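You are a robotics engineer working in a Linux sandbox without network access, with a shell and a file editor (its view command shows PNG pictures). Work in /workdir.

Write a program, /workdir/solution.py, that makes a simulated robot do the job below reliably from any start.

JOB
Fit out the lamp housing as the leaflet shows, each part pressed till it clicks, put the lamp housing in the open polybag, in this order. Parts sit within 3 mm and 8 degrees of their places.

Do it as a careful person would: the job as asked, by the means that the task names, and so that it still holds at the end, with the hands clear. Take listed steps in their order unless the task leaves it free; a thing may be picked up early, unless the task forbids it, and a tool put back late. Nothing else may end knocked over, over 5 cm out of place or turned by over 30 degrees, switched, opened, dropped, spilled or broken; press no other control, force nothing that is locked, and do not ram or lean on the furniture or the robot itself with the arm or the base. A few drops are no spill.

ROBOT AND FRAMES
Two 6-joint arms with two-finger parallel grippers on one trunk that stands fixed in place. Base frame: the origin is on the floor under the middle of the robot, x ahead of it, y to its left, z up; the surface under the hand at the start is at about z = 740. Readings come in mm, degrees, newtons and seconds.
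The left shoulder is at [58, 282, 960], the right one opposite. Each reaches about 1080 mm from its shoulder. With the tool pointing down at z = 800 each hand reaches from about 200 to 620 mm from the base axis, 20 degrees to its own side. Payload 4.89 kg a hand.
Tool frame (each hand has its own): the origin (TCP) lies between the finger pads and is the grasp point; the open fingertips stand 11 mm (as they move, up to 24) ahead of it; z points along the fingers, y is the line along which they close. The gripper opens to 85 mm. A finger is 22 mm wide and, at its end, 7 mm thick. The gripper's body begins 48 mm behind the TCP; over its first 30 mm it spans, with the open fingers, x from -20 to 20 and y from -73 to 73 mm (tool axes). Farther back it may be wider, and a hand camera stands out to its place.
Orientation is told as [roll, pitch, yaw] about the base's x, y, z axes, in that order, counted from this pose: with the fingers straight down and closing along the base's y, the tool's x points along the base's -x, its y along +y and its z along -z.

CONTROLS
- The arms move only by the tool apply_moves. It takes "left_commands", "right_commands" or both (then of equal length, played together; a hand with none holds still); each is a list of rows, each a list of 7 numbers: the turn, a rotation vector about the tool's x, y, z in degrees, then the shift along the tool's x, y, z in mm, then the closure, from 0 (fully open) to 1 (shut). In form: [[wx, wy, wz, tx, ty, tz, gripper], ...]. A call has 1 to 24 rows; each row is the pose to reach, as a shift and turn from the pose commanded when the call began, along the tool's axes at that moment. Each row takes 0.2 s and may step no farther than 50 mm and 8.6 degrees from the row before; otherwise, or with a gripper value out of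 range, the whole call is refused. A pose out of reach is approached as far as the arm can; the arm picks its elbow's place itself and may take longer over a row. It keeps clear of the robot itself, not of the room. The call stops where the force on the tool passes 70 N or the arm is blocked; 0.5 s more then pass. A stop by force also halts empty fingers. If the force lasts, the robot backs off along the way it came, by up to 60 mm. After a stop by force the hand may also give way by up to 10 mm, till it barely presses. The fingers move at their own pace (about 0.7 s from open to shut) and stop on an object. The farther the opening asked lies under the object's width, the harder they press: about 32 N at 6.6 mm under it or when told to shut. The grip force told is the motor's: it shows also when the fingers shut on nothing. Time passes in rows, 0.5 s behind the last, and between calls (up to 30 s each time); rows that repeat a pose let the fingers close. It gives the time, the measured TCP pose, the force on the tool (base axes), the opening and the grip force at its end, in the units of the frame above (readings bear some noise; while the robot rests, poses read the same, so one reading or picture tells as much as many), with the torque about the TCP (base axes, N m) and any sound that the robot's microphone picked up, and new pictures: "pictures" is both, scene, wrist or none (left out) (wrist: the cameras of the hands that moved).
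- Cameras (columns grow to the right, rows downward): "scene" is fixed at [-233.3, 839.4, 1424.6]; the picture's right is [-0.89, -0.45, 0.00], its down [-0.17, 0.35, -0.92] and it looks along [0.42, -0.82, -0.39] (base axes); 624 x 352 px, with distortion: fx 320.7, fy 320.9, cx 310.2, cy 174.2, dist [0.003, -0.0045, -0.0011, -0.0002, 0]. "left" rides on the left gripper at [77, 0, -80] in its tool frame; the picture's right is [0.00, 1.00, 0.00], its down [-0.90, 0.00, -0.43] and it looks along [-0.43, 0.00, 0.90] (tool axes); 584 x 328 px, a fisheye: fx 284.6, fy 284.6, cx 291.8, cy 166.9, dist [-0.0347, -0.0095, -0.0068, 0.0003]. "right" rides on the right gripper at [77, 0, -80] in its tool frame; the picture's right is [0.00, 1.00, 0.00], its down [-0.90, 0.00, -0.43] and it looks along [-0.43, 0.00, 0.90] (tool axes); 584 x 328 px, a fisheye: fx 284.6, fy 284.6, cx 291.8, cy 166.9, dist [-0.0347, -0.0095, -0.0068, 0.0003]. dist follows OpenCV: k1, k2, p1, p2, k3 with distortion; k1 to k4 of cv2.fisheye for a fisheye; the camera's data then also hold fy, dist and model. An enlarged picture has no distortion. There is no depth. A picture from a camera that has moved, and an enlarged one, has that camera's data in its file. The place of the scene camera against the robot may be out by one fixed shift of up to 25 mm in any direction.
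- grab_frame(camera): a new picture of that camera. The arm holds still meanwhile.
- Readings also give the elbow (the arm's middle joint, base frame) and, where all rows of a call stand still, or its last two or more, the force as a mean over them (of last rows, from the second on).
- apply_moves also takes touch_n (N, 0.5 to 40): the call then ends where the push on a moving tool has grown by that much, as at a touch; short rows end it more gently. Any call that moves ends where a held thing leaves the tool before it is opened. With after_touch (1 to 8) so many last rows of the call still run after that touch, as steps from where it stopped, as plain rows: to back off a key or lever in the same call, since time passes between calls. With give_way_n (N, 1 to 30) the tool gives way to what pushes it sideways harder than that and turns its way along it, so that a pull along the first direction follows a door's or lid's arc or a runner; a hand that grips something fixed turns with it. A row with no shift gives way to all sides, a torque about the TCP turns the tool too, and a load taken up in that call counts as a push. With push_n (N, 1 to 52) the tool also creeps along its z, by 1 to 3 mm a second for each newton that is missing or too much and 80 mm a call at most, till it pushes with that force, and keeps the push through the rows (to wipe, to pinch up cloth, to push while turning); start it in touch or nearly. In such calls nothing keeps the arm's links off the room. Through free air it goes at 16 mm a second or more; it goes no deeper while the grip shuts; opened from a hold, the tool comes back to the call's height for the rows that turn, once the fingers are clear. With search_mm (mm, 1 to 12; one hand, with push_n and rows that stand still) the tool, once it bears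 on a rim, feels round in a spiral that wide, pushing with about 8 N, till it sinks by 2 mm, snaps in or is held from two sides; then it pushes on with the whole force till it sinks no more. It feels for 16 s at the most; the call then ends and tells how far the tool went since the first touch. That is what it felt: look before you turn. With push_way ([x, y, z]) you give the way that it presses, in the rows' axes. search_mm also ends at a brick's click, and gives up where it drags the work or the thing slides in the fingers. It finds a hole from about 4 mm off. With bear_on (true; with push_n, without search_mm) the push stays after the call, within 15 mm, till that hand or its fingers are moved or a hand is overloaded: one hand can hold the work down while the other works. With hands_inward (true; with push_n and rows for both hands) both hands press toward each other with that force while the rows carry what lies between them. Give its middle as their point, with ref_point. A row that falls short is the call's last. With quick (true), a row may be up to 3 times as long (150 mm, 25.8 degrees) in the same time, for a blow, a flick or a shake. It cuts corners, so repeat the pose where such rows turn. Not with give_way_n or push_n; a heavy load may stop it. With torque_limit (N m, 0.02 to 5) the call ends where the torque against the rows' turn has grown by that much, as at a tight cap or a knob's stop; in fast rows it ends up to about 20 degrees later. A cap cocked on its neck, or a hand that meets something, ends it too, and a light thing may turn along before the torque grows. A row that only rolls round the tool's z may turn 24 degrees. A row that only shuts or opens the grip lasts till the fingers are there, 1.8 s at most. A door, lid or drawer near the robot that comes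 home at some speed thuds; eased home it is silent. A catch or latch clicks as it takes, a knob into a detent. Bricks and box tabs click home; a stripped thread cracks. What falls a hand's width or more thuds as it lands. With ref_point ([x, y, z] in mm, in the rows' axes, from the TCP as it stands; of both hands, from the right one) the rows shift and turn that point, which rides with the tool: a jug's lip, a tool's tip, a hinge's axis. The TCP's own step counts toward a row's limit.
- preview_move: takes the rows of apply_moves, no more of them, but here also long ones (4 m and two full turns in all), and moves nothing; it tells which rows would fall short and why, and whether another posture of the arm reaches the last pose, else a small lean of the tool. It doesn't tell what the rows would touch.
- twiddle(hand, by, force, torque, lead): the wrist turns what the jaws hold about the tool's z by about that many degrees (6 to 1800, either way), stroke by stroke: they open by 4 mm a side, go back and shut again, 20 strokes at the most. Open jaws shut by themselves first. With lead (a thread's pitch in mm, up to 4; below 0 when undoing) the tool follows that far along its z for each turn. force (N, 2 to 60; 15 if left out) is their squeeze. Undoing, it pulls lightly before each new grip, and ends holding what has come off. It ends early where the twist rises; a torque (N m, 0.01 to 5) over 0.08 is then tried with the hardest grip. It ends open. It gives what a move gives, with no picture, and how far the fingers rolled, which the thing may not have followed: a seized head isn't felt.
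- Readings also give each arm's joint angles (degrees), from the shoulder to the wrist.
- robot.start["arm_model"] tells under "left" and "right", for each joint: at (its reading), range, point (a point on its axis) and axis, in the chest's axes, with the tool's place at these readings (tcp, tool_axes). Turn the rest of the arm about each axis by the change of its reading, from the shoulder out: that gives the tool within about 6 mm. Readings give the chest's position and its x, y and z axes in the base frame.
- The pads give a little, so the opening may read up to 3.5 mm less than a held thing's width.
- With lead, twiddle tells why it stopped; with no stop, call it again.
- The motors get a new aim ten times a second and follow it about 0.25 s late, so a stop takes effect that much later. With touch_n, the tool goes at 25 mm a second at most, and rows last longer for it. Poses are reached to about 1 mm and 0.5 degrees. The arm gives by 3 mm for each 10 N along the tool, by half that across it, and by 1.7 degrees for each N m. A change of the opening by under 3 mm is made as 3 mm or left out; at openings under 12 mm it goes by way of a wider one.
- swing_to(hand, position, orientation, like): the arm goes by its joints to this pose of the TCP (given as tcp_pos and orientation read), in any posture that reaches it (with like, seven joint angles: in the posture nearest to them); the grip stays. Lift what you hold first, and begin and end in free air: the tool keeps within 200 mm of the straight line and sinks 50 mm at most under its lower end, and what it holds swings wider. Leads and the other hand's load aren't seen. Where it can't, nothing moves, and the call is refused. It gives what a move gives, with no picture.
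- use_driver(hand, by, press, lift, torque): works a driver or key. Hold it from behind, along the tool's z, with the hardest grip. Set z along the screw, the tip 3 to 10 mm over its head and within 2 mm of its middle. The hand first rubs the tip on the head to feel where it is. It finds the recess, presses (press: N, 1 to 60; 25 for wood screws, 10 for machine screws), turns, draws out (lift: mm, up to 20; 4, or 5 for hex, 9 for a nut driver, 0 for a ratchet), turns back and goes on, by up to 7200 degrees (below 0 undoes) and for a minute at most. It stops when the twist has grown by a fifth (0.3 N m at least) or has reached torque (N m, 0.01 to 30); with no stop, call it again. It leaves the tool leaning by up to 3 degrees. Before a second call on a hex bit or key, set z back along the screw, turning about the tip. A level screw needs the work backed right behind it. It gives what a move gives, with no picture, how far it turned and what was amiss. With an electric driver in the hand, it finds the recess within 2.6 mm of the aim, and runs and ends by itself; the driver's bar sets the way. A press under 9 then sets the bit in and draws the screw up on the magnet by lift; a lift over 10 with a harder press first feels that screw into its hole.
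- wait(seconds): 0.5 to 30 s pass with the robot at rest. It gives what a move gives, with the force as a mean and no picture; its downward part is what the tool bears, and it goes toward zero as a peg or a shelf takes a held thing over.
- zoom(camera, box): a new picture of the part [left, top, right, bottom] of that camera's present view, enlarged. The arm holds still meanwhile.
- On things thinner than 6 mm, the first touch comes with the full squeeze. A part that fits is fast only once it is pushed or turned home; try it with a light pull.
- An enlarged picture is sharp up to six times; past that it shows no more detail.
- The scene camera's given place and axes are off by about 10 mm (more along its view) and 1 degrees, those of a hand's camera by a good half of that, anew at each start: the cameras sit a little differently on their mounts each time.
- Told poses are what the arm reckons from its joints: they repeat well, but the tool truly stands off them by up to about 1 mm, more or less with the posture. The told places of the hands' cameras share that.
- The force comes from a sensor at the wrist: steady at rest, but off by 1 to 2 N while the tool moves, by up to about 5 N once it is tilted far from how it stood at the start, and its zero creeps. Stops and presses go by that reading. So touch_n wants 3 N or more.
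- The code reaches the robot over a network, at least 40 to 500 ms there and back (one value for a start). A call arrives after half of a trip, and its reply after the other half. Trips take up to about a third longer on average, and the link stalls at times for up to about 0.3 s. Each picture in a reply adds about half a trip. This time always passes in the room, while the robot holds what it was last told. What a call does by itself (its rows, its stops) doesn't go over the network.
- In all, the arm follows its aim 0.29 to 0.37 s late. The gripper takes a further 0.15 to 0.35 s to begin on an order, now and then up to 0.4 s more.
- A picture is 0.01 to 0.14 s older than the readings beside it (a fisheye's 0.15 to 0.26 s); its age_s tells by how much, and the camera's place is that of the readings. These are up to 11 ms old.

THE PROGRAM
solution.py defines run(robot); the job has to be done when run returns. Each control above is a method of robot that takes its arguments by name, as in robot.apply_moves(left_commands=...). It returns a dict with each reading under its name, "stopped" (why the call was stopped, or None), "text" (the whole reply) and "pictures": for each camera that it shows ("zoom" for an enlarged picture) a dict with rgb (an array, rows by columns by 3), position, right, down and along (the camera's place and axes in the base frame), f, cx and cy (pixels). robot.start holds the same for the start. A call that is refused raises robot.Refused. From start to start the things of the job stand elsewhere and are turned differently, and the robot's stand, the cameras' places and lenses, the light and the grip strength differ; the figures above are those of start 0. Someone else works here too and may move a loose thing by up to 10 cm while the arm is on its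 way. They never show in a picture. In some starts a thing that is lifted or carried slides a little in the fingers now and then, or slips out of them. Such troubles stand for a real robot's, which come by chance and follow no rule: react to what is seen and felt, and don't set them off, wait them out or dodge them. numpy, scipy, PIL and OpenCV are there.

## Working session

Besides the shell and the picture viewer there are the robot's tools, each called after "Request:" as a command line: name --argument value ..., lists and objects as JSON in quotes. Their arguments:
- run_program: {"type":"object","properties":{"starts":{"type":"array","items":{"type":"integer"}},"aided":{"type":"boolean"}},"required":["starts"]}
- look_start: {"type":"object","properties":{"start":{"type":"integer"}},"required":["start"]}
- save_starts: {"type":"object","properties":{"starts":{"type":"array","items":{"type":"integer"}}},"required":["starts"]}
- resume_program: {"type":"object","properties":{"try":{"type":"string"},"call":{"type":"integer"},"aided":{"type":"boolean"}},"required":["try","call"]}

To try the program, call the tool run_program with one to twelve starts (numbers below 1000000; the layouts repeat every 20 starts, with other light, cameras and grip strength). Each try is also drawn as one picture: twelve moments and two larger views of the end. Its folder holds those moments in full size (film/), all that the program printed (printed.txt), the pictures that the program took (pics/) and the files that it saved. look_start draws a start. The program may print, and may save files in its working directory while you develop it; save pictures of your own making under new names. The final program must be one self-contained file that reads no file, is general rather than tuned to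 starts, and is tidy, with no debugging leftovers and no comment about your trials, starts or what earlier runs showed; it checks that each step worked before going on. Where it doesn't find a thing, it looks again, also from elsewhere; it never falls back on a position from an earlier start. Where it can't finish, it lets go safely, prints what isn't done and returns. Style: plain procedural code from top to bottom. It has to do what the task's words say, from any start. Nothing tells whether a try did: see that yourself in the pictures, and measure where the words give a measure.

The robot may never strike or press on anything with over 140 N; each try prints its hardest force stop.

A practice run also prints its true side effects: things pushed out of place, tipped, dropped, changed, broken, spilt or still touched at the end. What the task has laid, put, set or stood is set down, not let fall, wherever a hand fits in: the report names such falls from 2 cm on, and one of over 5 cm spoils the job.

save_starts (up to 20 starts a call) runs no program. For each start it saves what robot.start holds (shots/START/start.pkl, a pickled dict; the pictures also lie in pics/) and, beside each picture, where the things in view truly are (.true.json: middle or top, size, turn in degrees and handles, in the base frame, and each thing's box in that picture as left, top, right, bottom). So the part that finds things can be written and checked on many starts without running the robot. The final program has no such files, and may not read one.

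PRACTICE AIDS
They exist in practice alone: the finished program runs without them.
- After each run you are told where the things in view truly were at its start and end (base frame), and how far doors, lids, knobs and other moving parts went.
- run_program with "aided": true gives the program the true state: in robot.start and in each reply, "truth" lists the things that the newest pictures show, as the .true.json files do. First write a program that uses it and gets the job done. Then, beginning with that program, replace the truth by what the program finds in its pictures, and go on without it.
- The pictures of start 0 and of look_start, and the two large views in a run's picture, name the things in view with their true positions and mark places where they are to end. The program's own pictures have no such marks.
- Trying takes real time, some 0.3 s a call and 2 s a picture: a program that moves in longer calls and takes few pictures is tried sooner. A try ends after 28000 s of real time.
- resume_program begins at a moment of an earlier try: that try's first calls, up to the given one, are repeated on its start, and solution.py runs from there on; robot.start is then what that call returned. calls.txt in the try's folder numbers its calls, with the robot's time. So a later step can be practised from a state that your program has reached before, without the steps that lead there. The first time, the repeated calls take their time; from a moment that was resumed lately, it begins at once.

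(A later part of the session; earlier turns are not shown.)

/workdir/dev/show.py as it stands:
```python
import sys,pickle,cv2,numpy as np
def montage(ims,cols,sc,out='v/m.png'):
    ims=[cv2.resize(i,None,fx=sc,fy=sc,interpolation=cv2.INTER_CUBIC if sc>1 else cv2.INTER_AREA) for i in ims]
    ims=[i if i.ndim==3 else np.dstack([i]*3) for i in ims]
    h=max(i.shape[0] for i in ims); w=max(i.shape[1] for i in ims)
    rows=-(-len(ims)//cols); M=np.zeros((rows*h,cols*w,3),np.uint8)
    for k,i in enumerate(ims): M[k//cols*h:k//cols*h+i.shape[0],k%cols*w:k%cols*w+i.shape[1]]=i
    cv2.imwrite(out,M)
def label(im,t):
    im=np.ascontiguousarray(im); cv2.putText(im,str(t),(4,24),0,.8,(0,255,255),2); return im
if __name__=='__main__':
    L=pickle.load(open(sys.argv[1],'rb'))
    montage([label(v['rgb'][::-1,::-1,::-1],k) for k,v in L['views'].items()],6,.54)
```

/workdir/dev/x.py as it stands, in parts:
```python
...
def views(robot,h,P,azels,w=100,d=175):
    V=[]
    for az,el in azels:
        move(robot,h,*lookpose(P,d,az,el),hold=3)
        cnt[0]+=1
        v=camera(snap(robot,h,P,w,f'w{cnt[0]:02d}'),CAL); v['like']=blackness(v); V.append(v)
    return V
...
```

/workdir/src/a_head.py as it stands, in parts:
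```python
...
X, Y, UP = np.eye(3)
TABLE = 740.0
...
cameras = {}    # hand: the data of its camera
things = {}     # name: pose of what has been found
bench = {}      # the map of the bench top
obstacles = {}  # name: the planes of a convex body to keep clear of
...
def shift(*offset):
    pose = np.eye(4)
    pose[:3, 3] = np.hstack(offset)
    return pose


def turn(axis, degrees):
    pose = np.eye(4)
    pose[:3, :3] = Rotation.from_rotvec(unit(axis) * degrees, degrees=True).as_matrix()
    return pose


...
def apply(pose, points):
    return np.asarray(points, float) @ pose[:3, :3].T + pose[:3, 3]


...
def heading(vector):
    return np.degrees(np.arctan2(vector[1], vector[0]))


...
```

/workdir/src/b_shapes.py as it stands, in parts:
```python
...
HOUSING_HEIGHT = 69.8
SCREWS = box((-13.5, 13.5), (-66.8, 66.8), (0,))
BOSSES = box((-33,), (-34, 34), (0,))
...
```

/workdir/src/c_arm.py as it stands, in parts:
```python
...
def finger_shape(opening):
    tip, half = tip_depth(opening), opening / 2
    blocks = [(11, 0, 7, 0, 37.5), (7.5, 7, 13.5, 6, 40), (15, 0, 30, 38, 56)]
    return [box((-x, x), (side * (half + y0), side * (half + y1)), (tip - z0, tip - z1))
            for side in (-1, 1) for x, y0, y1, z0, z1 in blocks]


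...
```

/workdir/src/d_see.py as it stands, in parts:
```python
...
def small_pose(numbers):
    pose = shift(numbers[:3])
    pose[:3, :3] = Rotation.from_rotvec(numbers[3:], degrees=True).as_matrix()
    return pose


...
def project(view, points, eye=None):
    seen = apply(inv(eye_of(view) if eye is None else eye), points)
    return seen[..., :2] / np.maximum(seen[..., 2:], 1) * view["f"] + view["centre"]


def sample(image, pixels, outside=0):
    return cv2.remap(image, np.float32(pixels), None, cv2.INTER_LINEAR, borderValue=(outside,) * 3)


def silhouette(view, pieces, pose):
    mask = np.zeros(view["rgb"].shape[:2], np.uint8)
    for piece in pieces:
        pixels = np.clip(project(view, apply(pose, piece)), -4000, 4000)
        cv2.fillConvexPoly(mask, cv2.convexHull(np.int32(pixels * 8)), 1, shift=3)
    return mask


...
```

Request:
run_program --starts '[31,32,33,34,35,36,37,38,39]' --aided true

```text
start 31: the program ran to its end; ended at 135 s after 72 calls; force stops 0; side effects: none; picture: runs/018_start31/film.png
truly, at the start (base frame, mm): spring clip middle [711.0, 401.0, 747.0], turned 14.0 degrees; spring clip middle [563.0, 389.0, 743.0], turned -83.0 degrees; cable grommet middle [747.0, 320.0, 749.0], turned 126.0 degrees; terminal block middle [544.0, 448.0, 748.0], turned 152.0 degrees; terminal cover middle [724.0, 259.0, 751.0], turned -166.0 degrees; lamp driver middle [763.0, 523.0, 751.0], turned -27.0 degrees; lamp housing middle [712.0, 100.0, 802.0], turned -90.0 degrees; open polybag middle [712.0, -190.0, 779.0]
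truly, at the end (base frame, mm): spring clip middle [711.0, 401.0, 747.0], turned 14.0 degrees; spring clip middle [563.0, 389.0, 743.0], turned -83.0 degrees; cable grommet middle [747.0, 320.0, 749.0], turned 126.0 degrees; terminal block middle [544.0, 448.0, 748.0], turned 152.0 degrees; terminal cover middle [724.0, 259.0, 751.0], turned -166.0 degrees; lamp driver middle [763.0, 523.0, 751.0], turned -27.0 degrees; lamp housing middle [712.0, 100.0, 802.0], turned -90.0 degrees; open polybag middle [712.0, -190.0, 779.0]; leaflet middle [947.0, 192.0, 873.0], turned -92.0 degrees
134.3 1.931414055

start 32: the program ran to its end; ended at 130 s after 72 calls; force stops 0; side effects: none; picture: runs/018_start32/film.png
truly, at the start (base frame, mm): spring clip middle [716.0, 443.0, 747.0], turned -87.0 degrees; spring clip middle [374.0, 306.0, 747.0], turned 178.0 degrees; cable grommet middle [554.0, 214.0, 749.0], turned 139.0 degrees; terminal block middle [636.0, 207.0, 748.0], turned 136.0 degrees; terminal cover middle [617.0, 313.0, 751.0], turned -146.0 degrees; lamp driver middle [558.0, 463.0, 751.0], turned 95.0 degrees; lamp housing middle [562.0, 50.0, 802.0], turned -90.0 degrees; open polybag middle [562.0, -240.0, 779.0]
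truly, at the end (base frame, mm): spring clip middle [716.0, 443.0, 747.0], turned -87.0 degrees; spring clip middle [374.0, 306.0, 747.0], turned 178.0 degrees; cable grommet middle [554.0, 214.0, 749.0], turned 139.0 degrees; terminal block middle [636.0, 207.0, 748.0], turned 136.0 degrees; terminal cover middle [617.0, 313.0, 751.0], turned -146.0 degrees; lamp driver middle [558.0, 463.0, 751.0], turned 95.0 degrees; lamp housing middle [562.0, 50.0, 802.0], turned -90.0 degrees; open polybag middle [562.0, -240.0, 779.0]; leaflet middle [852.0, 165.0, 873.0], turned -84.0 degrees
129.8 1.994834659

start 33: the program ran to its end; ended at 133 s after 72 calls; force stops 0; side effects: none; picture: runs/018_start33/film.png
truly, at the start (base frame, mm): spring clip middle [612.0, 384.0, 747.0], turned -113.0 degrees; spring clip middle [642.0, 210.0, 747.0], turned -16.0 degrees; cable grommet middle [433.0, 214.0, 749.0], turned -65.0 degrees; terminal block middle [499.0, 13.0, 748.0], turned -40.0 degrees; terminal cover middle [629.0, 318.0, 751.0], turned 102.0 degrees; lamp driver middle [723.0, 199.0, 751.0], turned -161.0 degrees; lamp housing middle [612.0, 50.0, 802.0], turned -90.0 degrees; open polybag middle [612.0, -240.0, 779.0]
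truly, at the end (base frame, mm): spring clip middle [612.0, 384.0, 747.0], turned -113.0 degrees; spring clip middle [642.0, 210.0, 747.0], turned -16.0 degrees; cable grommet middle [433.0, 214.0, 749.0], turned -65.0 degrees; terminal block middle [532.0, 95.0, 748.0], turned -52.0 degrees; terminal cover middle [629.0, 318.0, 751.0], turned 102.0 degrees; lamp driver middle [723.0, 199.0, 751.0], turned -161.0 degrees; lamp housing middle [612.0, 50.0, 802.0], turned -90.0 degrees; open polybag middle [612.0, -240.0, 779.0]
132.9 1.984703302

start 34: the program ran to its end; ended at 135 s after 72 calls; force stops 0; side effects: none; picture: runs/018_start34/film.png
truly, at the start (base frame, mm): spring clip middle [865.0, 58.0, 747.0], turned -43.0 degrees; spring clip middle [539.0, 235.0, 745.0], turned 131.0 degrees; cable grommet middle [892.0, 158.0, 749.0], turned 9.0 degrees; terminal block middle [615.0, 39.0, 748.0], turned -36.0 degrees; terminal cover middle [677.0, 85.0, 751.0], turned 143.0 degrees; lamp driver middle [755.0, 142.0, 751.0], turned -76.0 degrees; lamp housing middle [662.0, -100.0, 802.0], turned -90.0 degrees; open polybag middle [662.0, -390.0, 779.0]; leaflet middle [1014.0, -107.0, 873.0], turned -93.0 degrees
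truly, at the end (base frame, mm): spring clip middle [865.0, 58.0, 747.0], turned -43.0 degrees; spring clip middle [539.0, 235.0, 745.0], turned 131.0 degrees; cable grommet middle [892.0, 158.0, 749.0], turned 9.0 degrees; terminal block middle [615.0, 39.0, 748.0], turned -36.0 degrees; terminal cover middle [677.0, 85.0, 751.0], turned 143.0 degrees; lamp driver middle [755.0, 142.0, 751.0], turned -76.0 degrees; lamp housing middle [662.0, -100.0, 802.0], turned -90.0 degrees; open polybag middle [662.0, -390.0, 779.0]
134.7 2.307513887

start 35: the program ran to its end; ended at 148 s after 72 calls; force stops 0; side effects: none; picture: runs/018_start35/film.png
truly, at the start (base frame, mm): spring clip middle [581.0, 344.0, 755.0], turned 159.0 degrees; spring clip middle [568.0, 505.0, 747.0], turned 0.0 degrees; cable grommet middle [877.0, 221.0, 749.0], turned -176.0 degrees; terminal block middle [839.0, 417.0, 748.0], turned -173.0 degrees; terminal cover middle [716.0, 464.0, 751.0], turned 124.0 degrees; lamp driver middle [847.0, 8.0, 751.0], turned 84.0 degrees; lamp housing middle [712.0, 100.0, 802.0], turned -90.0 degrees; open polybag middle [712.0, -190.0, 779.0]
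truly, at the end (base frame, mm): spring clip middle [581.0, 344.0, 755.0], turned 159.0 degrees; spring clip middle [568.0, 505.0, 747.0], turned 0.0 degrees; cable grommet middle [877.0, 221.0, 749.0], turned -176.0 degrees; terminal block middle [839.0, 417.0, 748.0], turned -173.0 degrees; terminal cover middle [716.0, 464.0, 751.0], turned 124.0 degrees; lamp driver middle [847.0, 8.0, 751.0], turned 84.0 degrees; lamp housing middle [712.0, 100.0, 802.0], turned -90.0 degrees; open polybag middle [712.0, -190.0, 779.0]
146.8 2.009324072

start 36: the program ran to its end; ended at 141 s after 72 calls; force stops 0; side effects: none; picture: runs/018_start36/film.png
truly, at the start (base frame, mm): spring clip middle [639.0, 313.0, 747.0], turned -18.0 degrees; spring clip middle [678.0, 257.0, 747.0], turned -157.0 degrees; cable grommet middle [640.0, 106.0, 749.0], turned -129.0 degrees; terminal block middle [521.0, 71.0, 748.0], turned 137.0 degrees; terminal cover middle [779.0, 366.0, 751.0], turned 121.0 degrees; lamp driver middle [699.0, 405.0, 751.0], turned -157.0 degrees; lamp housing middle [662.0, -50.0, 802.0], turned -90.0 degrees; open polybag middle [662.0, -340.0, 779.0]
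truly, at the end (base frame, mm): spring clip middle [639.0, 313.0, 747.0], turned -18.0 degrees; spring clip middle [678.0, 257.0, 747.0], turned -157.0 degrees; cable grommet middle [640.0, 106.0, 749.0], turned -129.0 degrees; terminal block middle [521.0, 71.0, 748.0], turned 137.0 degrees; terminal cover middle [779.0, 366.0, 751.0], turned 121.0 degrees; lamp driver middle [699.0, 405.0, 751.0], turned -157.0 degrees; lamp housing middle [662.0, -50.0, 802.0], turned -90.0 degrees; open polybag middle [662.0, -340.0, 779.0]; leaflet middle [932.0, 41.0, 873.0], turned -102.0 degrees
140.3 2.067849677

start 37: the program ran to its end; ended at 128 s after 72 calls; force stops 0; side effects: none; picture: runs/018_start37/film.png
truly, at the start (base frame, mm): spring clip middle [490.0, 112.0, 751.0], turned 126.0 degrees; spring clip middle [759.0, 174.0, 747.0], turned -47.0 degrees; cable grommet middle [452.0, -125.0, 749.0], turned 59.0 degrees; terminal block middle [671.0, 155.0, 748.0], turned -112.0 degrees; terminal cover middle [793.0, 291.0, 751.0], turned 4.0 degrees; lamp driver middle [697.0, 67.0, 751.0], turned -32.0 degrees; lamp housing middle [612.0, -100.0, 802.0], turned -90.0 degrees; open polybag middle [612.0, -390.0, 779.0]
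truly, at the end (base frame, mm): spring clip middle [490.0, 112.0, 751.0], turned 126.0 degrees; spring clip middle [759.0, 174.0, 747.0], turned -47.0 degrees; cable grommet middle [452.0, -125.0, 749.0], turned 59.0 degrees; terminal block middle [671.0, 155.0, 748.0], turned -112.0 degrees; terminal cover middle [793.0, 291.0, 751.0], turned 4.0 degrees; lamp driver middle [697.0, 67.0, 751.0], turned -32.0 degrees; lamp housing middle [612.0, -100.0, 802.0], turned -90.0 degrees; open polybag middle [612.0, -390.0, 779.0]
128.0 2.084518657

start 38: the program ran to its end; ended at 130 s after 72 calls; force stops 0; side effects: none; picture: runs/018_start38/film.png
truly, at the start (base frame, mm): spring clip middle [545.0, 286.0, 745.0], turned -56.0 degrees; spring clip middle [758.0, 149.0, 747.0], turned -7.0 degrees; cable grommet middle [645.0, 285.0, 749.0], turned 16.0 degrees; terminal block middle [703.0, 316.0, 748.0], turned -79.0 degrees; terminal cover middle [518.0, -49.0, 751.0], turned -58.0 degrees; lamp driver middle [664.0, 131.0, 751.0], turned 103.0 degrees; lamp housing middle [662.0, -50.0, 802.0], turned -90.0 degrees; open polybag middle [662.0, -340.0, 779.0]
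truly, at the end (base frame, mm): spring clip middle [545.0, 286.0, 745.0], turned -56.0 degrees; spring clip middle [758.0, 149.0, 747.0], turned -7.0 degrees; cable grommet middle [645.0, 285.0, 749.0], turned 16.0 degrees; terminal block middle [703.0, 316.0, 748.0], turned -79.0 degrees; terminal cover middle [518.0, -49.0, 751.0], turned -58.0 degrees; lamp driver middle [664.0, 131.0, 751.0], turned 103.0 degrees; lamp housing middle [662.0, -50.0, 802.0], turned -90.0 degrees; open polybag middle [662.0, -340.0, 779.0]; leaflet middle [942.0, -37.0, 873.0], turned -79.0 degrees
129.6 2.004812163

start 39: the program ran to its end; ended at 129 s after 72 calls; force stops 0; side effects: none; picture: runs/018_start39/film.png
truly, at the start (base frame, mm): spring clip middle [491.0, 37.0, 747.0], turned -12.0 degrees; spring clip middle [672.0, 286.0, 747.0], turned 146.0 degrees; cable grommet middle [721.0, 125.0, 749.0], turned -177.0 degrees; terminal block middle [804.0, 388.0, 748.0], turned -42.0 degrees; terminal cover middle [660.0, 187.0, 751.0], turned -140.0 degrees; lamp driver middle [730.0, 286.0, 751.0], turned 92.0 degrees; lamp housing middle [662.0, 0.0, 802.0], turned -90.0 degrees; open polybag middle [662.0, -290.0, 779.0]
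truly, at the end (base frame, mm): spring clip middle [491.0, 37.0, 747.0], turned -12.0 degrees; spring clip middle [672.0, 286.0, 747.0], turned 146.0 degrees; cable grommet middle [721.0, 125.0, 749.0], turned -177.0 degrees; terminal block middle [804.0, 388.0, 748.0], turned -42.0 degrees; terminal cover middle [660.0, 187.0, 751.0], turned -140.0 degrees; lamp driver middle [730.0, 286.0, 751.0], turned 92.0 degrees; lamp housing middle [662.0, 0.0, 802.0], turned -90.0 degrees; open polybag middle [662.0, -290.0, 779.0]; leaflet middle [955.0, 64.0, 873.0], turned -76.0 degrees
129.3 2.085852905
```

```bash
cd /workdir && cat > dev/data.py <<'E'
import sys,pickle,glob,time
sys.path.insert(0,'dev')
from show import *
exec(''.join(open(f).read() for f in sorted(glob.glob('src/[a-y]_*.py'))))
np.set_printoptions(precision=2,suppress=True,linewidth=170)
def load(n):
    L=pickle.load(open(glob.glob(f'runs/01[678]_start{n}/log.pkl')[0],'rb'))
    cameras.update(L['cameras']); obstacles.clear(); things.clear(); bench.clear()
    T={}
    for (name,c),t in L['truth'].items(): T.setdefault(name.split()[-1],[]).append(t)
    L['T']=T; L['H']=np.array([*T['housing'][0]['centre'][:2],TABLE+HOUSING_HEIGHT])
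    return L
def bgr(v): return np.ascontiguousarray(v['rgb'][...,::-1])
E
python3 - <<'E'
exec(open('dev/data.py').read())
ims=[]
for n in (20,23,24,29,30,31,34,35,37,38):
    L=load(n)
    ims+=[label(L['views'][k]['rgb'][::-1,::-1,::-1],n) for k in ('rack0','rack1')]
montage(ims,5,.66)
E
```

```text
(no output)
```

View /workdir/v/m.png

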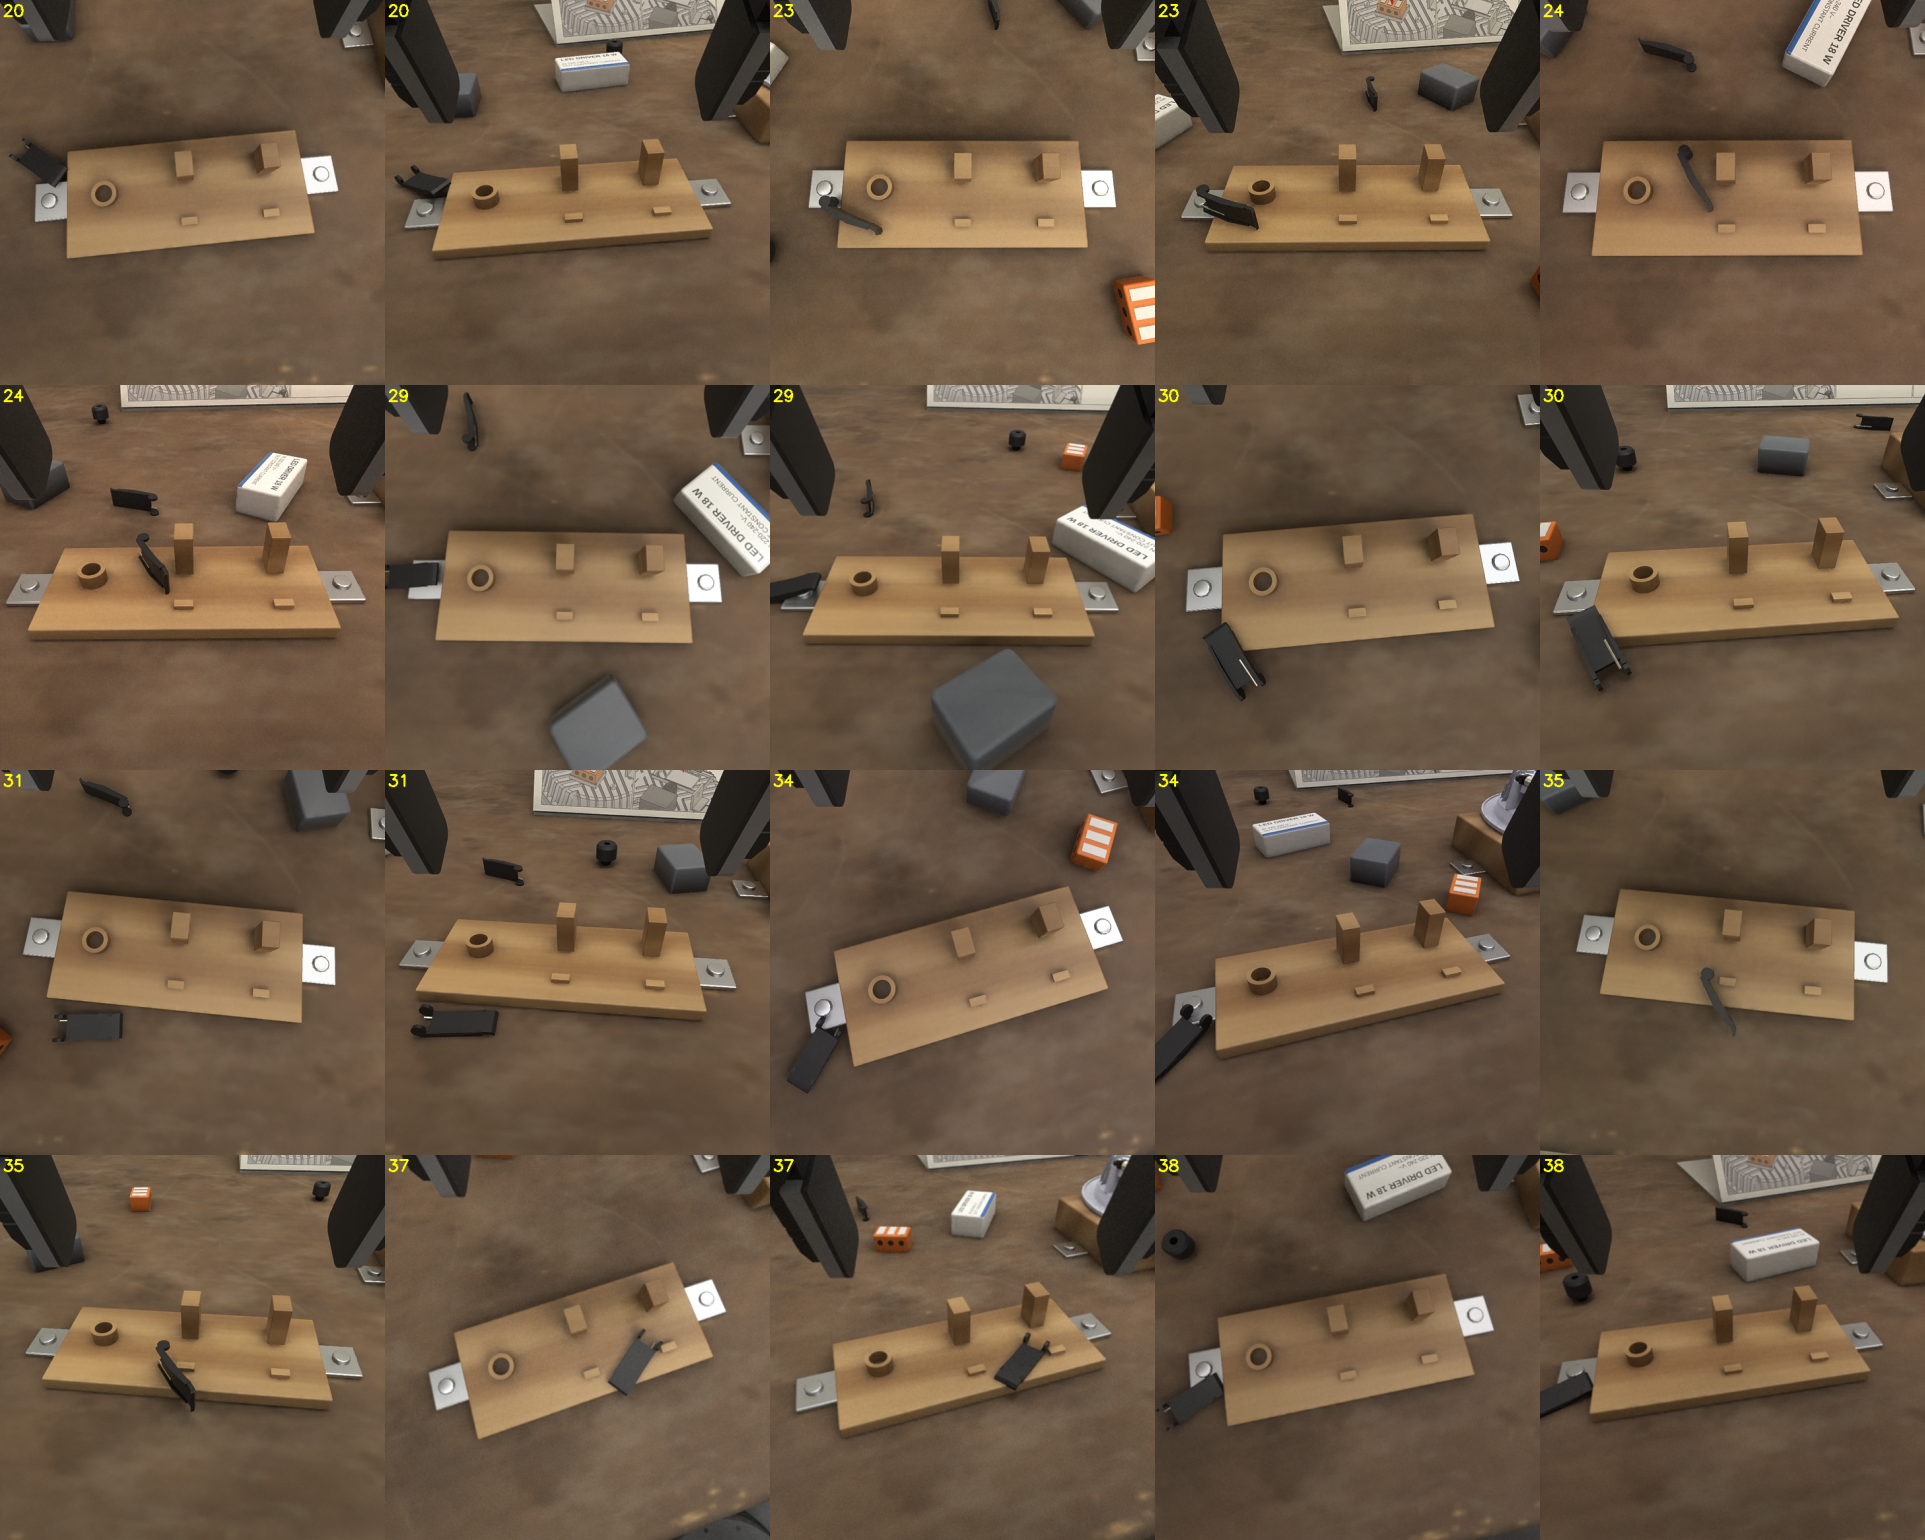

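```bash
cd /workdir && cat > src/e_housing.py <<'E'
# ---------------------------------------------------------------- finding flat patterns

def plane_points(half_x, half_y, step):
    return np.meshgrid(np.arange(-half_x, half_x + step / 2, step), np.arange(-half_y, half_y + step / 2, step),
                       indexing="ij")


def flatten(view, image, pose, half_x, half_y, step):
    """The image as it would look painted on the xy plane of the pose."""
    x, y = plane_points(half_x, half_y, step)
    return sample(image, project(view, apply(pose, np.dstack([x, y, 0 * x]))))


def match(view, image, pattern, pose, reach, angles=(0,)):
    """Slides and turns a pattern on the xy plane of the pose. Returns the best likeness and its pose."""
    half_x, half_y, step, paint = pattern
    template = cv2.GaussianBlur(np.float32(paint(*plane_points(half_x, half_y, step))), (0, 0), 2)
    best = (-1, pose)
    for angle in angles:
        turned = pose @ turn(UP, angle)
        flat = flatten(view, image, turned, half_x + reach, half_y + reach, step)
        _, likeness, _, (column, row) = cv2.minMaxLoc(cv2.matchTemplate(flat, template, cv2.TM_CCOEFF_NORMED))
        if likeness > best[0]:
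            best = (likeness, turned @ shift(row * step - reach, column * step - reach, 0))
    return best


def brightness(view):
    return np.log(np.float32(view["rgb"]).mean(2) + 20)


def fingers_in(view):
    mask = silhouette(view, finger_shape(view["opening"]), view["tool"])
    return cv2.dilate(mask, np.ones((15, 15), np.uint8)) > 0


# ---------------------------------------------------------------- the housing, and the cameras' true mounts

def paint_cross(x, y):
    return 1.0 - ((np.maximum(abs(x), abs(y)) < 1.7) & (np.minimum(abs(x), abs(y)) < 0.4))


def paint_deck(x, y):
    seats = (abs(x) < 18) & (abs(abs(y) - 66.8) < 4.5)
    return 1.0 - (seats | (np.hypot(x, y) < 5) | (np.hypot(x + 33, abs(y) - 34) < 1.5))


DISC = (116, 116, 2, lambda x, y: np.hypot(x, y) < 82)
DECK = (38, 74, 0.5, paint_deck)
SCREW = (4, 4, 0.1, lambda x, y: (np.hypot(x, y) < 2.7) * (0.4 + 0.6 * paint_cross(x, y)))
CROSS = (1.4, 1.4, 0.1, paint_cross)
BOSS = (2.8, 2.8, 0.1, lambda x, y: np.hypot(x, y) > 1.4)


def landmarks(view, housing, reach):
    """The screws and boss holes that the view shows, as (place on the housing, pixel)."""
    image, hidden, found = brightness(view), np.float32(fingers_in(view)), []
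    for point in np.vstack([SCREWS, BOSSES]):
        is_screw = abs(point[1]) > 50
        likeness, pose = match(view, image, SCREW if is_screw else BOSS, housing @ shift(point), reach)
        if is_screw:
            likeness, pose = match(view, image, CROSS, pose, 0.8)
        pixel = project(view, pose[:3, 3])
        if likeness > 0.55 and sample(hidden, [[pixel]], 1)[0, 0] == 0:
            found.append((point, pixel))
    return found


def on_level(numbers, near):
    return near @ shift(numbers[0], numbers[1], 0) @ turn(UP, numbers[2])


def misses(view, marks, housing, eye=None):
    """How far the landmarks lie from where the housing's pose puts them, in mm."""
    points, pixels = (np.array(column) for column in zip(*marks))
    scale = norm(view["told"][:3, 3] - housing[:3, 3]) / view["f"]
    return (project(view, apply(housing, points), eye) - pixels) * scale


def solve_mount(views, housing):
    """Fits the camera's mount and the housing's pose to the landmarks of all views."""
    seen = [(view, landmarks(view, match(view, brightness(view), DECK, housing, 14)[1], 2.5)) for view in views]
    seen = [(view, marks) for view, marks in seen if len(marks) >= 3]

    def errors(numbers):
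        pose, correction = on_level(numbers, housing), small_pose(numbers[3:])
        return np.concatenate([misses(view, marks, pose, view["told"] @ correction).ravel() for view, marks in seen]
                              + [numbers[3:] / [50, 50, 50, 8, 8, 8]])

    fit = least_squares(errors, np.zeros(9), loss="cauchy", f_scale=0.4)
    return on_level(fit.x, housing), small_pose(fit.x[3:]), fit, seen


E
cat > dev/t7.py <<'E'
exec(open('dev/data.py').read())
out={}
for n in range(20,40):
    L=load(n); V=L['views']; t0=time.time()
    v=V['first']; im=np.log(np.float32(v['rgb'])+8); white=im.mean(2)-1.5*(im[...,0]-im[...,2]); white-=np.median(white); white[fingers_in(v)]=0
    s,P=match(v,white,DISC,shift(660,0,790),260)
    P[2,3]=TABLE+HOUSING_HEIGHT
    v=V['calR0']; s2,P2=match(v,brightness(v),DECK,P,20,range(0,360,3))
    print(n,'disc %.2f'%s,P[:2,3]-L['H'][:2],'deck %.2f'%s2,P2[:2,3]-L['H'][:2],round(heading(P2[:3,0])))
    out[n]={}
    for h in 'RL':
        Hh,C,fit,seen=solve_mount([V[f'cal{h}{k}'] for k in range(5)],P2)
        e=fit.fun[:-6]
        print('   ',h,[len(m) for v,m in seen],'rms %.2f max %.2f'%(e.std(),abs(e).max()),Hh[:2,3]-L['H'][:2],'%.2f'%heading(Hh[:3,0]),fit.x[3:],'%.1fs'%(time.time()-t0))
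        out[n]['left' if h=='L' else 'right']=(Hh,C)
pickle.dump(out,open('dev/cal.pkl','wb'))
E
python3 dev/t7.py
```

```text
20 disc 0.92 [-6.  2.] deck 0.52 [0.  4.5] 0
    R [4, 4, 4, 5] rms 0.86 max 3.36 [-0.05  0.67] -0.34 [-0.87 -3.51  8.81 -0.05 -0.45  0.19] 1.7s
    L [4, 3, 4, 4, 4] rms 1.07 max 5.12 [-0.84 -0.42] 0.25 [ 0.34 -1.37 -7.61 -0.03  0.17  0.2 ] 1.9s
21 disc 0.91 [-6.  6.] deck 0.59 [0. 2.] 0
    R [5, 4, 5, 4, 6] rms 0.10 max 0.38 [-0.28  0.74] 0.06 [ 1.53 -1.16  1.8   0.26 -0.51  0.25] 3.1s
    L [5, 5, 6, 4, 6] rms 0.10 max 0.31 [0.45 0.09] -0.31 [ 4.46  6.2   4.6   0.57 -0.35 -0.03] 3.4s
22 disc 0.91 [ 0. -2.] deck 0.58 [1.5 1. ] 0
    R [4, 5, 5, 4, 6] rms 0.15 max 0.72 [-0.07 -0.39] -0.18 [ 2.48 -1.64 -1.98  0.35 -0.52  0.39] 1.9s
    L [6, 5, 6, 3, 6] rms 0.10 max 0.21 [-0.52 -0.4 ] -0.13 [ 5.04  1.78  0.59 -0.39 -0.28  1.13] 2.2s
23 disc 0.94 [ -8. -14.] deck 0.45 [-3.51 -4.72] -3
    R [3, 3] rms 0.50 max 1.28 [-1.51 -0.06] -1.29 [-1.58  3.55 -2.55  0.45  2.49  1.08] 2.0s
    L [3, 3, 3] rms 1.66 max 6.86 [-0.07 -0.7 ] -1.16 [ 5.78  2.09 -3.3   0.39 -0.39  0.83] 2.3s
24 disc 0.94 [-4. -6.] deck 0.61 [-0.5  0. ] 0
    R [3, 4, 4, 3, 4] rms 0.09 max 0.24 [-0.25  0.02] 0.06 [-1.15 -2.49  2.31 -0.21  0.34  0.05] 1.3s
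    L [4, 3, 4, 4, 3] rms 1.02 max 4.63 [-0.04  0.19] -0.04 [-1.63 -0.01 10.89  0.13  0.79  0.54] 1.5s
25 disc 0.93 [ 2. -8.] deck 0.48 [-1.5  2. ] 0
    R [3, 4, 3] rms 1.75 max 8.03 [-0.37  1.1 ] -0.39 [-0.86  0.51 -8.4   0.13  0.33  0.52] 1.2s
    L [5, 4, 4, 3, 6] rms 0.75 max 3.13 [ 0.13 -0.48] 0.15 [ 2.29 -6.87  0.11  0.48  0.54 -0.01] 1.5s
26 disc 0.92 [-14.  -2.] deck 0.61 [-8.5 -1.5] 0
    R [5, 6, 6, 6] rms 0.13 max 0.36 [-0.16  0.36] 0.29 [ 0.33  6.02  6.2  -0.07 -0.16 -0.75] 1.7s
    L [4, 4, 3, 3, 4] rms 1.11 max 5.25 [0.46 0.18] 0.01 [ 1.11  6.85 -5.22 -0.05  0.48  0.49] 1.9s
27 disc 0.87 [-6. -8.] deck 0.53 [-1.5 -4. ] 0
    R [5, 4, 4, 5, 6] rms 0.97 max 4.87 [ 0.41 -0.85] 0.26 [ 2.    2.85 -2.14  0.33  0.13 -0.22] 1.2s
    L [5, 4, 4, 6] rms 0.53 max 3.10 [-0.17 -0.  ] 0.32 [-1.38 -4.24  3.94  0.49  0.73 -0.52] 1.4s
28 disc 0.87 [4. 2.] deck 0.58 [2. 1.] 0
    R [4, 4, 6, 4, 6] rms 0.11 max 0.30 [ 0.3  -0.12] -0.08 [ 0.7  -1.54  0.45  0.46 -0.14 -0.67] 1.3s
    L [4, 3, 3, 3, 6] rms 0.60 max 2.67 [-0.57 -0.05] 0.12 [ 3.42 -2.88  8.79  0.15 -0.12  0.13] 1.6s
29 disc 0.87 [ 2. -2.] deck 0.47 [2.5 4. ] 0
    R [3, 4, 3, 3, 6] rms 1.70 max 6.79 [ 0.24 -1.  ] -0.26 [ 0.26  0.4  -9.74  1.1  -0.37  0.21] 1.6s
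    L [5, 4, 5, 4, 6] rms 0.64 max 4.05 [-0.32  0.46] -0.01 [-0.45  3.63 -1.14 -0.13 -0.38 -0.65] 1.8s
30 disc 0.92 [ -4. -10.] deck 0.60 [ 1.5 -5.5] 0
    R [5, 4, 6, 4, 6] rms 0.07 max 0.22 [0.17 0.29] 0.03 [ 3.08 -1.93  4.33 -0.21  0.66 -0.23] 1.4s
    L [3, 3] rms 0.10 max 0.21 [ 1.27 -0.73] 0.68 [11.49 -2.91 13.09 -0.46 -0.9  -0.95] 1.6s
31 disc 0.93 [-14. -12.] deck 0.57 [-4.5 -6.5] 0
    R [3, 4, 4, 4] rms 0.08 max 0.20 [0.22 0.6 ] -0.22 [ 4.72  3.45  1.9  -0.5  -0.11  0.14] 1.5s
    L [5, 5, 4, 3, 6] rms 0.19 max 0.52 [0.18 0.79] 0.12 [-0.76 -3.2  -0.01  0.6  -0.36 -0.24] 1.8s
32 disc 0.94 [ 2. -4.] deck 0.53 [-2.   1.5] 0
    R [3, 4, 4, 4, 4] rms 0.79 max 4.83 [-0.55  0.02] -0.06 [-3.45  0.81 -4.2   0.29  0.67 -0.26] 1.4s
    L [5, 4, 4, 4, 6] rms 1.25 max 5.28 [-0.08 -0.53] -0.49 [-0.53  5.29 -3.69  0.03  0.25  0.71] 1.6s
33 disc 0.91 [ -6. -10.] deck 0.42 [-5.5 -2.5] 0
    R [3, 3, 3] rms 1.29 max 2.68 [-1.84  4.56] -1.73 [2.53 7.55 1.48 0.64 0.86 2.77] 1.4s
    L [3, 4, 4] rms 0.73 max 3.29 [-0.43 -0.03] 0.21 [ 3.68  3.63 -5.07 -0.9  -0.23 -0.04] 1.6s
34 disc 0.92 [-2.  0.] deck 0.58 [ 1.5 -1. ] 0
    R [5, 4, 5, 3, 6] rms 0.15 max 0.39 [0.11 0.6 ] -0.18 [ 2.31 -1.16  2.67  0.27  0.05  0.15] 1.2s
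    L [6, 5, 4, 3, 6] rms 0.15 max 0.52 [ 0.14 -0.69] -0.27 [ 7.94  0.11  6.38 -0.11 -0.14  0.26] 1.4s
35 disc 0.90 [  2. -10.] deck 0.53 [ 6. -2.] 0
    R [5, 4, 5, 3, 6] rms 0.62 max 3.35 [ 0.45 -0.7 ] -0.37 [ 3.55 -4.44 -5.49  0.21  0.27  0.22] 1.3s
    L [5, 5, 5, 3, 6] rms 0.21 max 1.29 [0.48 1.47] -0.10 [ 1.66 -1.24  0.2   0.71  0.75  0.  ] 1.5s
36 disc 0.92 [-10.  -6.] deck 0.59 [-7. -5.] 0
    R [5, 4, 4, 6] rms 0.13 max 0.32 [-0.14  0.56] -0.10 [ 5.13  5.    8.75 -0.19 -0.46  0.46] 1.2s
    L [6, 5, 5, 6] rms 0.11 max 0.36 [ 0.53 -0.03] -0.16 [ 3.41 -2.59  0.55 -0.18 -0.08 -0.23] 1.4s
37 disc 0.91 [-6.  2.] deck 0.59 [-5.   0.5] 0
    R [5, 4, 6, 4, 6] rms 0.15 max 0.36 [0.86 0.23] -0.32 [-3.64  3.35  3.72 -0.05  0.41 -0.1 ] 1.2s
    L [5, 4, 4, 3, 6] rms 0.71 max 3.50 [ 0.29 -0.26] -0.07 [ 6.27  0.9  -5.5   0.82 -0.26  0.82] 1.5s
38 disc 0.92 [-2. -4.] deck 0.52 [ 0.5 -1.5] 0
    R [4, 4, 4, 5] rms 0.86 max 3.67 [0.63 0.33] 0.07 [ 1.67  0.47 10.08  0.36  0.03  0.34] 1.2s
    L [5, 5, 5, 4, 6] rms 0.69 max 3.99 [0.77 0.1 ] -0.45 [ 0.12 -1.15 -4.54  0.22  0.3   0.48] 1.5s
39 disc 0.92 [-6.  6.] deck 0.53 [-2.5  5.5] 0
    R [4, 5, 5, 3, 6] rms 0.16 max 0.68 [0.46 0.35] -0.13 [-3.5  -0.19 -3.22  0.11 -0.49 -0.61] 1.4s
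    L [4, 6, 4, 6] rms 1.11 max 5.29 [ 0.16 -0.63] 0.07 [ 1.57  5.05  0.59 -0.23 -0.13 -0.16] 1.6s
```

```bash
cd /workdir && python3 - <<'E'
s=open('src/e_housing.py').read()
i=s.index('def solve_mount')
s=s[:i]+'''def solve_mount(views, housing):
    """Fits the camera's mount and the housing's pose to the landmarks of all views."""
    def errors(numbers):
        pose, correction = on_level(numbers, housing), small_pose(numbers[3:])
        return np.concatenate([misses(view, marks, pose, view["told"] @ correction).ravel() for view, marks in seen]
                              + [numbers[3:] / [50, 50, 50, 8, 8, 8]])

    numbers, camera = np.zeros(9), cameras[views[0]["hand"]]
    poses = [match(view, brightness(view), DECK, housing, 14)[1] for view in views]
    for reach in (6, 3, 1.2, 1):
        seen = [(view, landmarks(view, pose, reach)) for view, pose in zip(views, poses)]
        seen = [(view, marks) for view, marks in seen if marks]
        fit = least_squares(errors, numbers, loss="cauchy", f_scale=reach / 4)
        numbers = fit.x
        camera["correction"], poses = small_pose(numbers[3:]), [on_level(numbers, housing)] * len(views)
    return poses[0], camera["correction"], fit, seen


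'''
open('src/e_housing.py','w').write(s)
s=open('dev/t7.py').read()
s=s.replace("out={}","out={}; ims=[]").replace("        out[n]['left'","""        if n%3==0:
            for v,m in seen: ims+=[np.hstack([flatten(v,bgr(v),Hh@shift(p),6,6,.2) for p in np.vstack([SCREWS,BOSSES])])]
        out[n]['left'""")+"montage(ims,5,1)"
open('dev/t7.py','w').write(s)
E
python3 dev/t7.py | grep -v disc
```

```text
    R [6, 4, 6, 5, 6] rms 0.10 max 0.26 [-0.12  0.62] -0.30 [-0.46 -3.46  9.04 -0.01 -0.55  0.09] 2.2s
    L [6, 5, 6, 5, 6] rms 0.12 max 0.29 [-0.78 -0.41] 0.18 [ 0.66 -1.52 -7.56 -0.07  0.09  0.22] 2.9s
    R [6, 5, 6, 5, 6] rms 0.09 max 0.23 [-0.26  0.74] 0.08 [ 1.55 -1.41  1.85  0.19 -0.52  0.22] 2.0s
    L [6, 6, 6, 6, 6] rms 0.10 max 0.22 [0.48 0.1 ] -0.26 [ 4.36  6.11  4.56  0.54 -0.31 -0.06] 2.5s
    R [6, 6, 6, 6, 6] rms 0.09 max 0.21 [-0.04 -0.43] -0.14 [ 2.67 -1.88 -2.    0.28 -0.58  0.31] 1.6s
    L [6, 5, 6, 5, 6] rms 0.10 max 0.30 [-0.53 -0.39] -0.21 [ 4.98  1.78  0.57 -0.39 -0.27  1.19] 2.1s
    R [6, 4, 5, 5, 6] rms 0.09 max 0.24 [-1.28 -0.16] 0.08 [ 3.56  3.26 -7.6  -0.16  0.43 -0.44] 1.3s
    L [6, 6, 6, 5, 6] rms 0.15 max 0.43 [ 0.01 -0.67] -0.08 [ 5.73  3.23 -3.63  0.73 -0.43  0.14] 1.8s
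    R [3, 4, 4, 4, 4] rms 0.10 max 0.25 [-0.25  0.01] 0.07 [-1.13 -2.54  2.36 -0.21  0.33  0.05] 1.3s
    L [6, 5, 4, 5, 6] rms 0.14 max 0.32 [-0.16  0.27] -0.07 [-1.85 -0.38 11.41  0.1   0.9   0.53] 1.8s
    R [5, 4, 5, 4, 6] rms 0.08 max 0.20 [0.04 0.21] -0.00 [ 0.13 -1.23 -9.45 -0.25 -0.05 -0.03] 1.3s
    L [6, 5, 5, 5, 6] rms 0.07 max 0.16 [ 0.11 -0.49] 0.11 [ 2.36 -6.93  0.13  0.46  0.52  0.02] 1.8s
    R [5, 6, 6, 6, 6] rms 0.11 max 0.34 [-0.07  0.37] 0.31 [ 0.37  5.85  6.19 -0.14 -0.19 -0.78] 1.3s
    L [6, 6, 6, 6, 6] rms 0.11 max 0.27 [0.46 0.14] 0.08 [ 1.26  6.86 -5.24 -0.05  0.44  0.39] 1.8s
    R [6, 4, 5, 4, 6] rms 0.12 max 0.34 [ 0.4  -0.85] 0.26 [ 2.04  2.7  -2.17  0.29  0.12 -0.22] 1.3s
    L [6, 6, 4, 6, 6] rms 0.09 max 0.26 [-0.17  0.03] 0.27 [-1.66 -4.22  3.91  0.49  0.8  -0.44] 1.9s
    R [6, 4, 6, 5, 6] rms 0.12 max 0.36 [ 0.33 -0.13] -0.05 [ 0.95 -1.58  0.46  0.44 -0.2  -0.77] 1.4s
    L [6, 6, 5, 5, 6] rms 0.11 max 0.32 [-0.65 -0.05] 0.23 [ 3.13 -2.96  8.97  0.15 -0.01  0.01] 1.9s
    R [6, 6, 6, 6, 6] rms 0.09 max 0.28 [ 0.35 -1.08] -0.17 [  0.28   0.59 -10.03   1.13  -0.4    0.11] 1.4s
    L [6, 5, 5, 6, 6] rms 0.10 max 0.21 [-0.29  0.46] 0.04 [-0.56  3.39 -1.2  -0.2  -0.35 -0.69] 1.9s
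    R [6, 4, 6, 5, 6] rms 0.07 max 0.19 [0.17 0.3 ] 0.03 [ 3.04 -2.12  4.36 -0.26  0.68 -0.24] 1.4s
    L [6, 5, 6, 6, 6] rms 0.19 max 0.64 [ 0.01 -0.37] -0.18 [ 8.79 -1.   13.39  0.31 -0.25 -0.03] 2.0s
    R [5, 4, 4, 4, 4] rms 0.15 max 0.43 [0.22 0.63] -0.23 [ 4.6   3.38  1.79 -0.52 -0.09  0.17] 1.5s
    L [6, 5, 6, 6, 6] rms 0.15 max 0.39 [0.18 0.85] 0.12 [-0.87 -3.29 -0.01  0.56 -0.32 -0.24] 2.0s
    R [3, 4, 4, 4, 4] rms 0.10 max 0.21 [-0.54  0.  ] -0.03 [-3.33  0.78 -4.18  0.28  0.63 -0.3 ] 1.6s
    L [6, 5, 6, 6, 6] rms 0.13 max 0.39 [-0.1  -0.57] -0.45 [-0.38  5.24 -3.67  0.01  0.22  0.66] 2.1s
    R [6, 5, 6, 6, 6] rms 0.09 max 0.23 [-0.86  0.29] -0.03 [  5.54   4.79 -10.41  -0.18  -0.49   0.48] 1.5s
    L [6, 5, 6, 5, 6] rms 0.10 max 0.31 [-0.51 -0.  ] 0.13 [ 3.94  3.85 -5.18 -0.82 -0.28 -0.03] 2.1s
    R [5, 6, 5, 5, 6] rms 0.16 max 0.34 [0.19 0.58] -0.11 [ 2.48 -1.55  2.65  0.15  0.    0.02] 1.4s
    L [6, 6, 6, 5, 6] rms 0.11 max 0.38 [ 0.15 -0.7 ] -0.26 [ 7.86  0.13  6.4  -0.11 -0.11  0.24] 2.0s
    R [6, 4, 6, 4, 6] rms 0.07 max 0.18 [ 0.48 -0.69] -0.31 [ 3.8  -4.63 -5.47  0.15  0.2   0.14] 1.4s
    L [6, 5, 4, 6, 6] rms 0.08 max 0.20 [0.5  1.47] -0.08 [ 1.71 -1.28  0.32  0.7   0.73 -0.02] 1.9s
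    R [5, 5, 5, 5, 6] rms 0.12 max 0.35 [-0.    0.44] -0.04 [ 5.06  4.42  8.76 -0.35 -0.48  0.38] 1.5s
    L [6, 6, 6, 5, 6] rms 0.11 max 0.28 [0.54 0.01] -0.22 [ 3.15 -2.73  0.6  -0.22 -0.01 -0.16] 2.0s
    R [6, 6, 6, 5, 6] rms 0.15 max 0.57 [0.87 0.22] -0.29 [-3.47  3.05  3.71 -0.13  0.37 -0.16] 1.5s
    L [5, 4, 4, 4, 6] rms 0.09 max 0.23 [ 0.35 -0.22] -0.03 [ 6.39  0.89 -5.68  0.81 -0.27  0.8 ] 2.0s
    R [4, 4, 4, 4, 6] rms 0.19 max 0.51 [0.58 0.38] -0.05 [ 1.76  0.74 10.1   0.45  0.03  0.36] 1.3s
    L [6, 4, 4, 4, 6] rms 0.12 max 0.39 [0.77 0.11] -0.41 [ 0.03 -1.12 -4.66  0.22  0.33  0.46] 1.8s
    R [6, 6, 6, 6, 6] rms 0.10 max 0.28 [0.45 0.33] -0.15 [-3.35 -0.46 -3.25  0.04 -0.54 -0.61] 1.4s
    L [6, 6, 6, 6, 6] rms 0.13 max 0.36 [ 0.1  -0.72] 0.06 [ 1.59  5.24  0.63 -0.19 -0.15 -0.16] 1.9s
```

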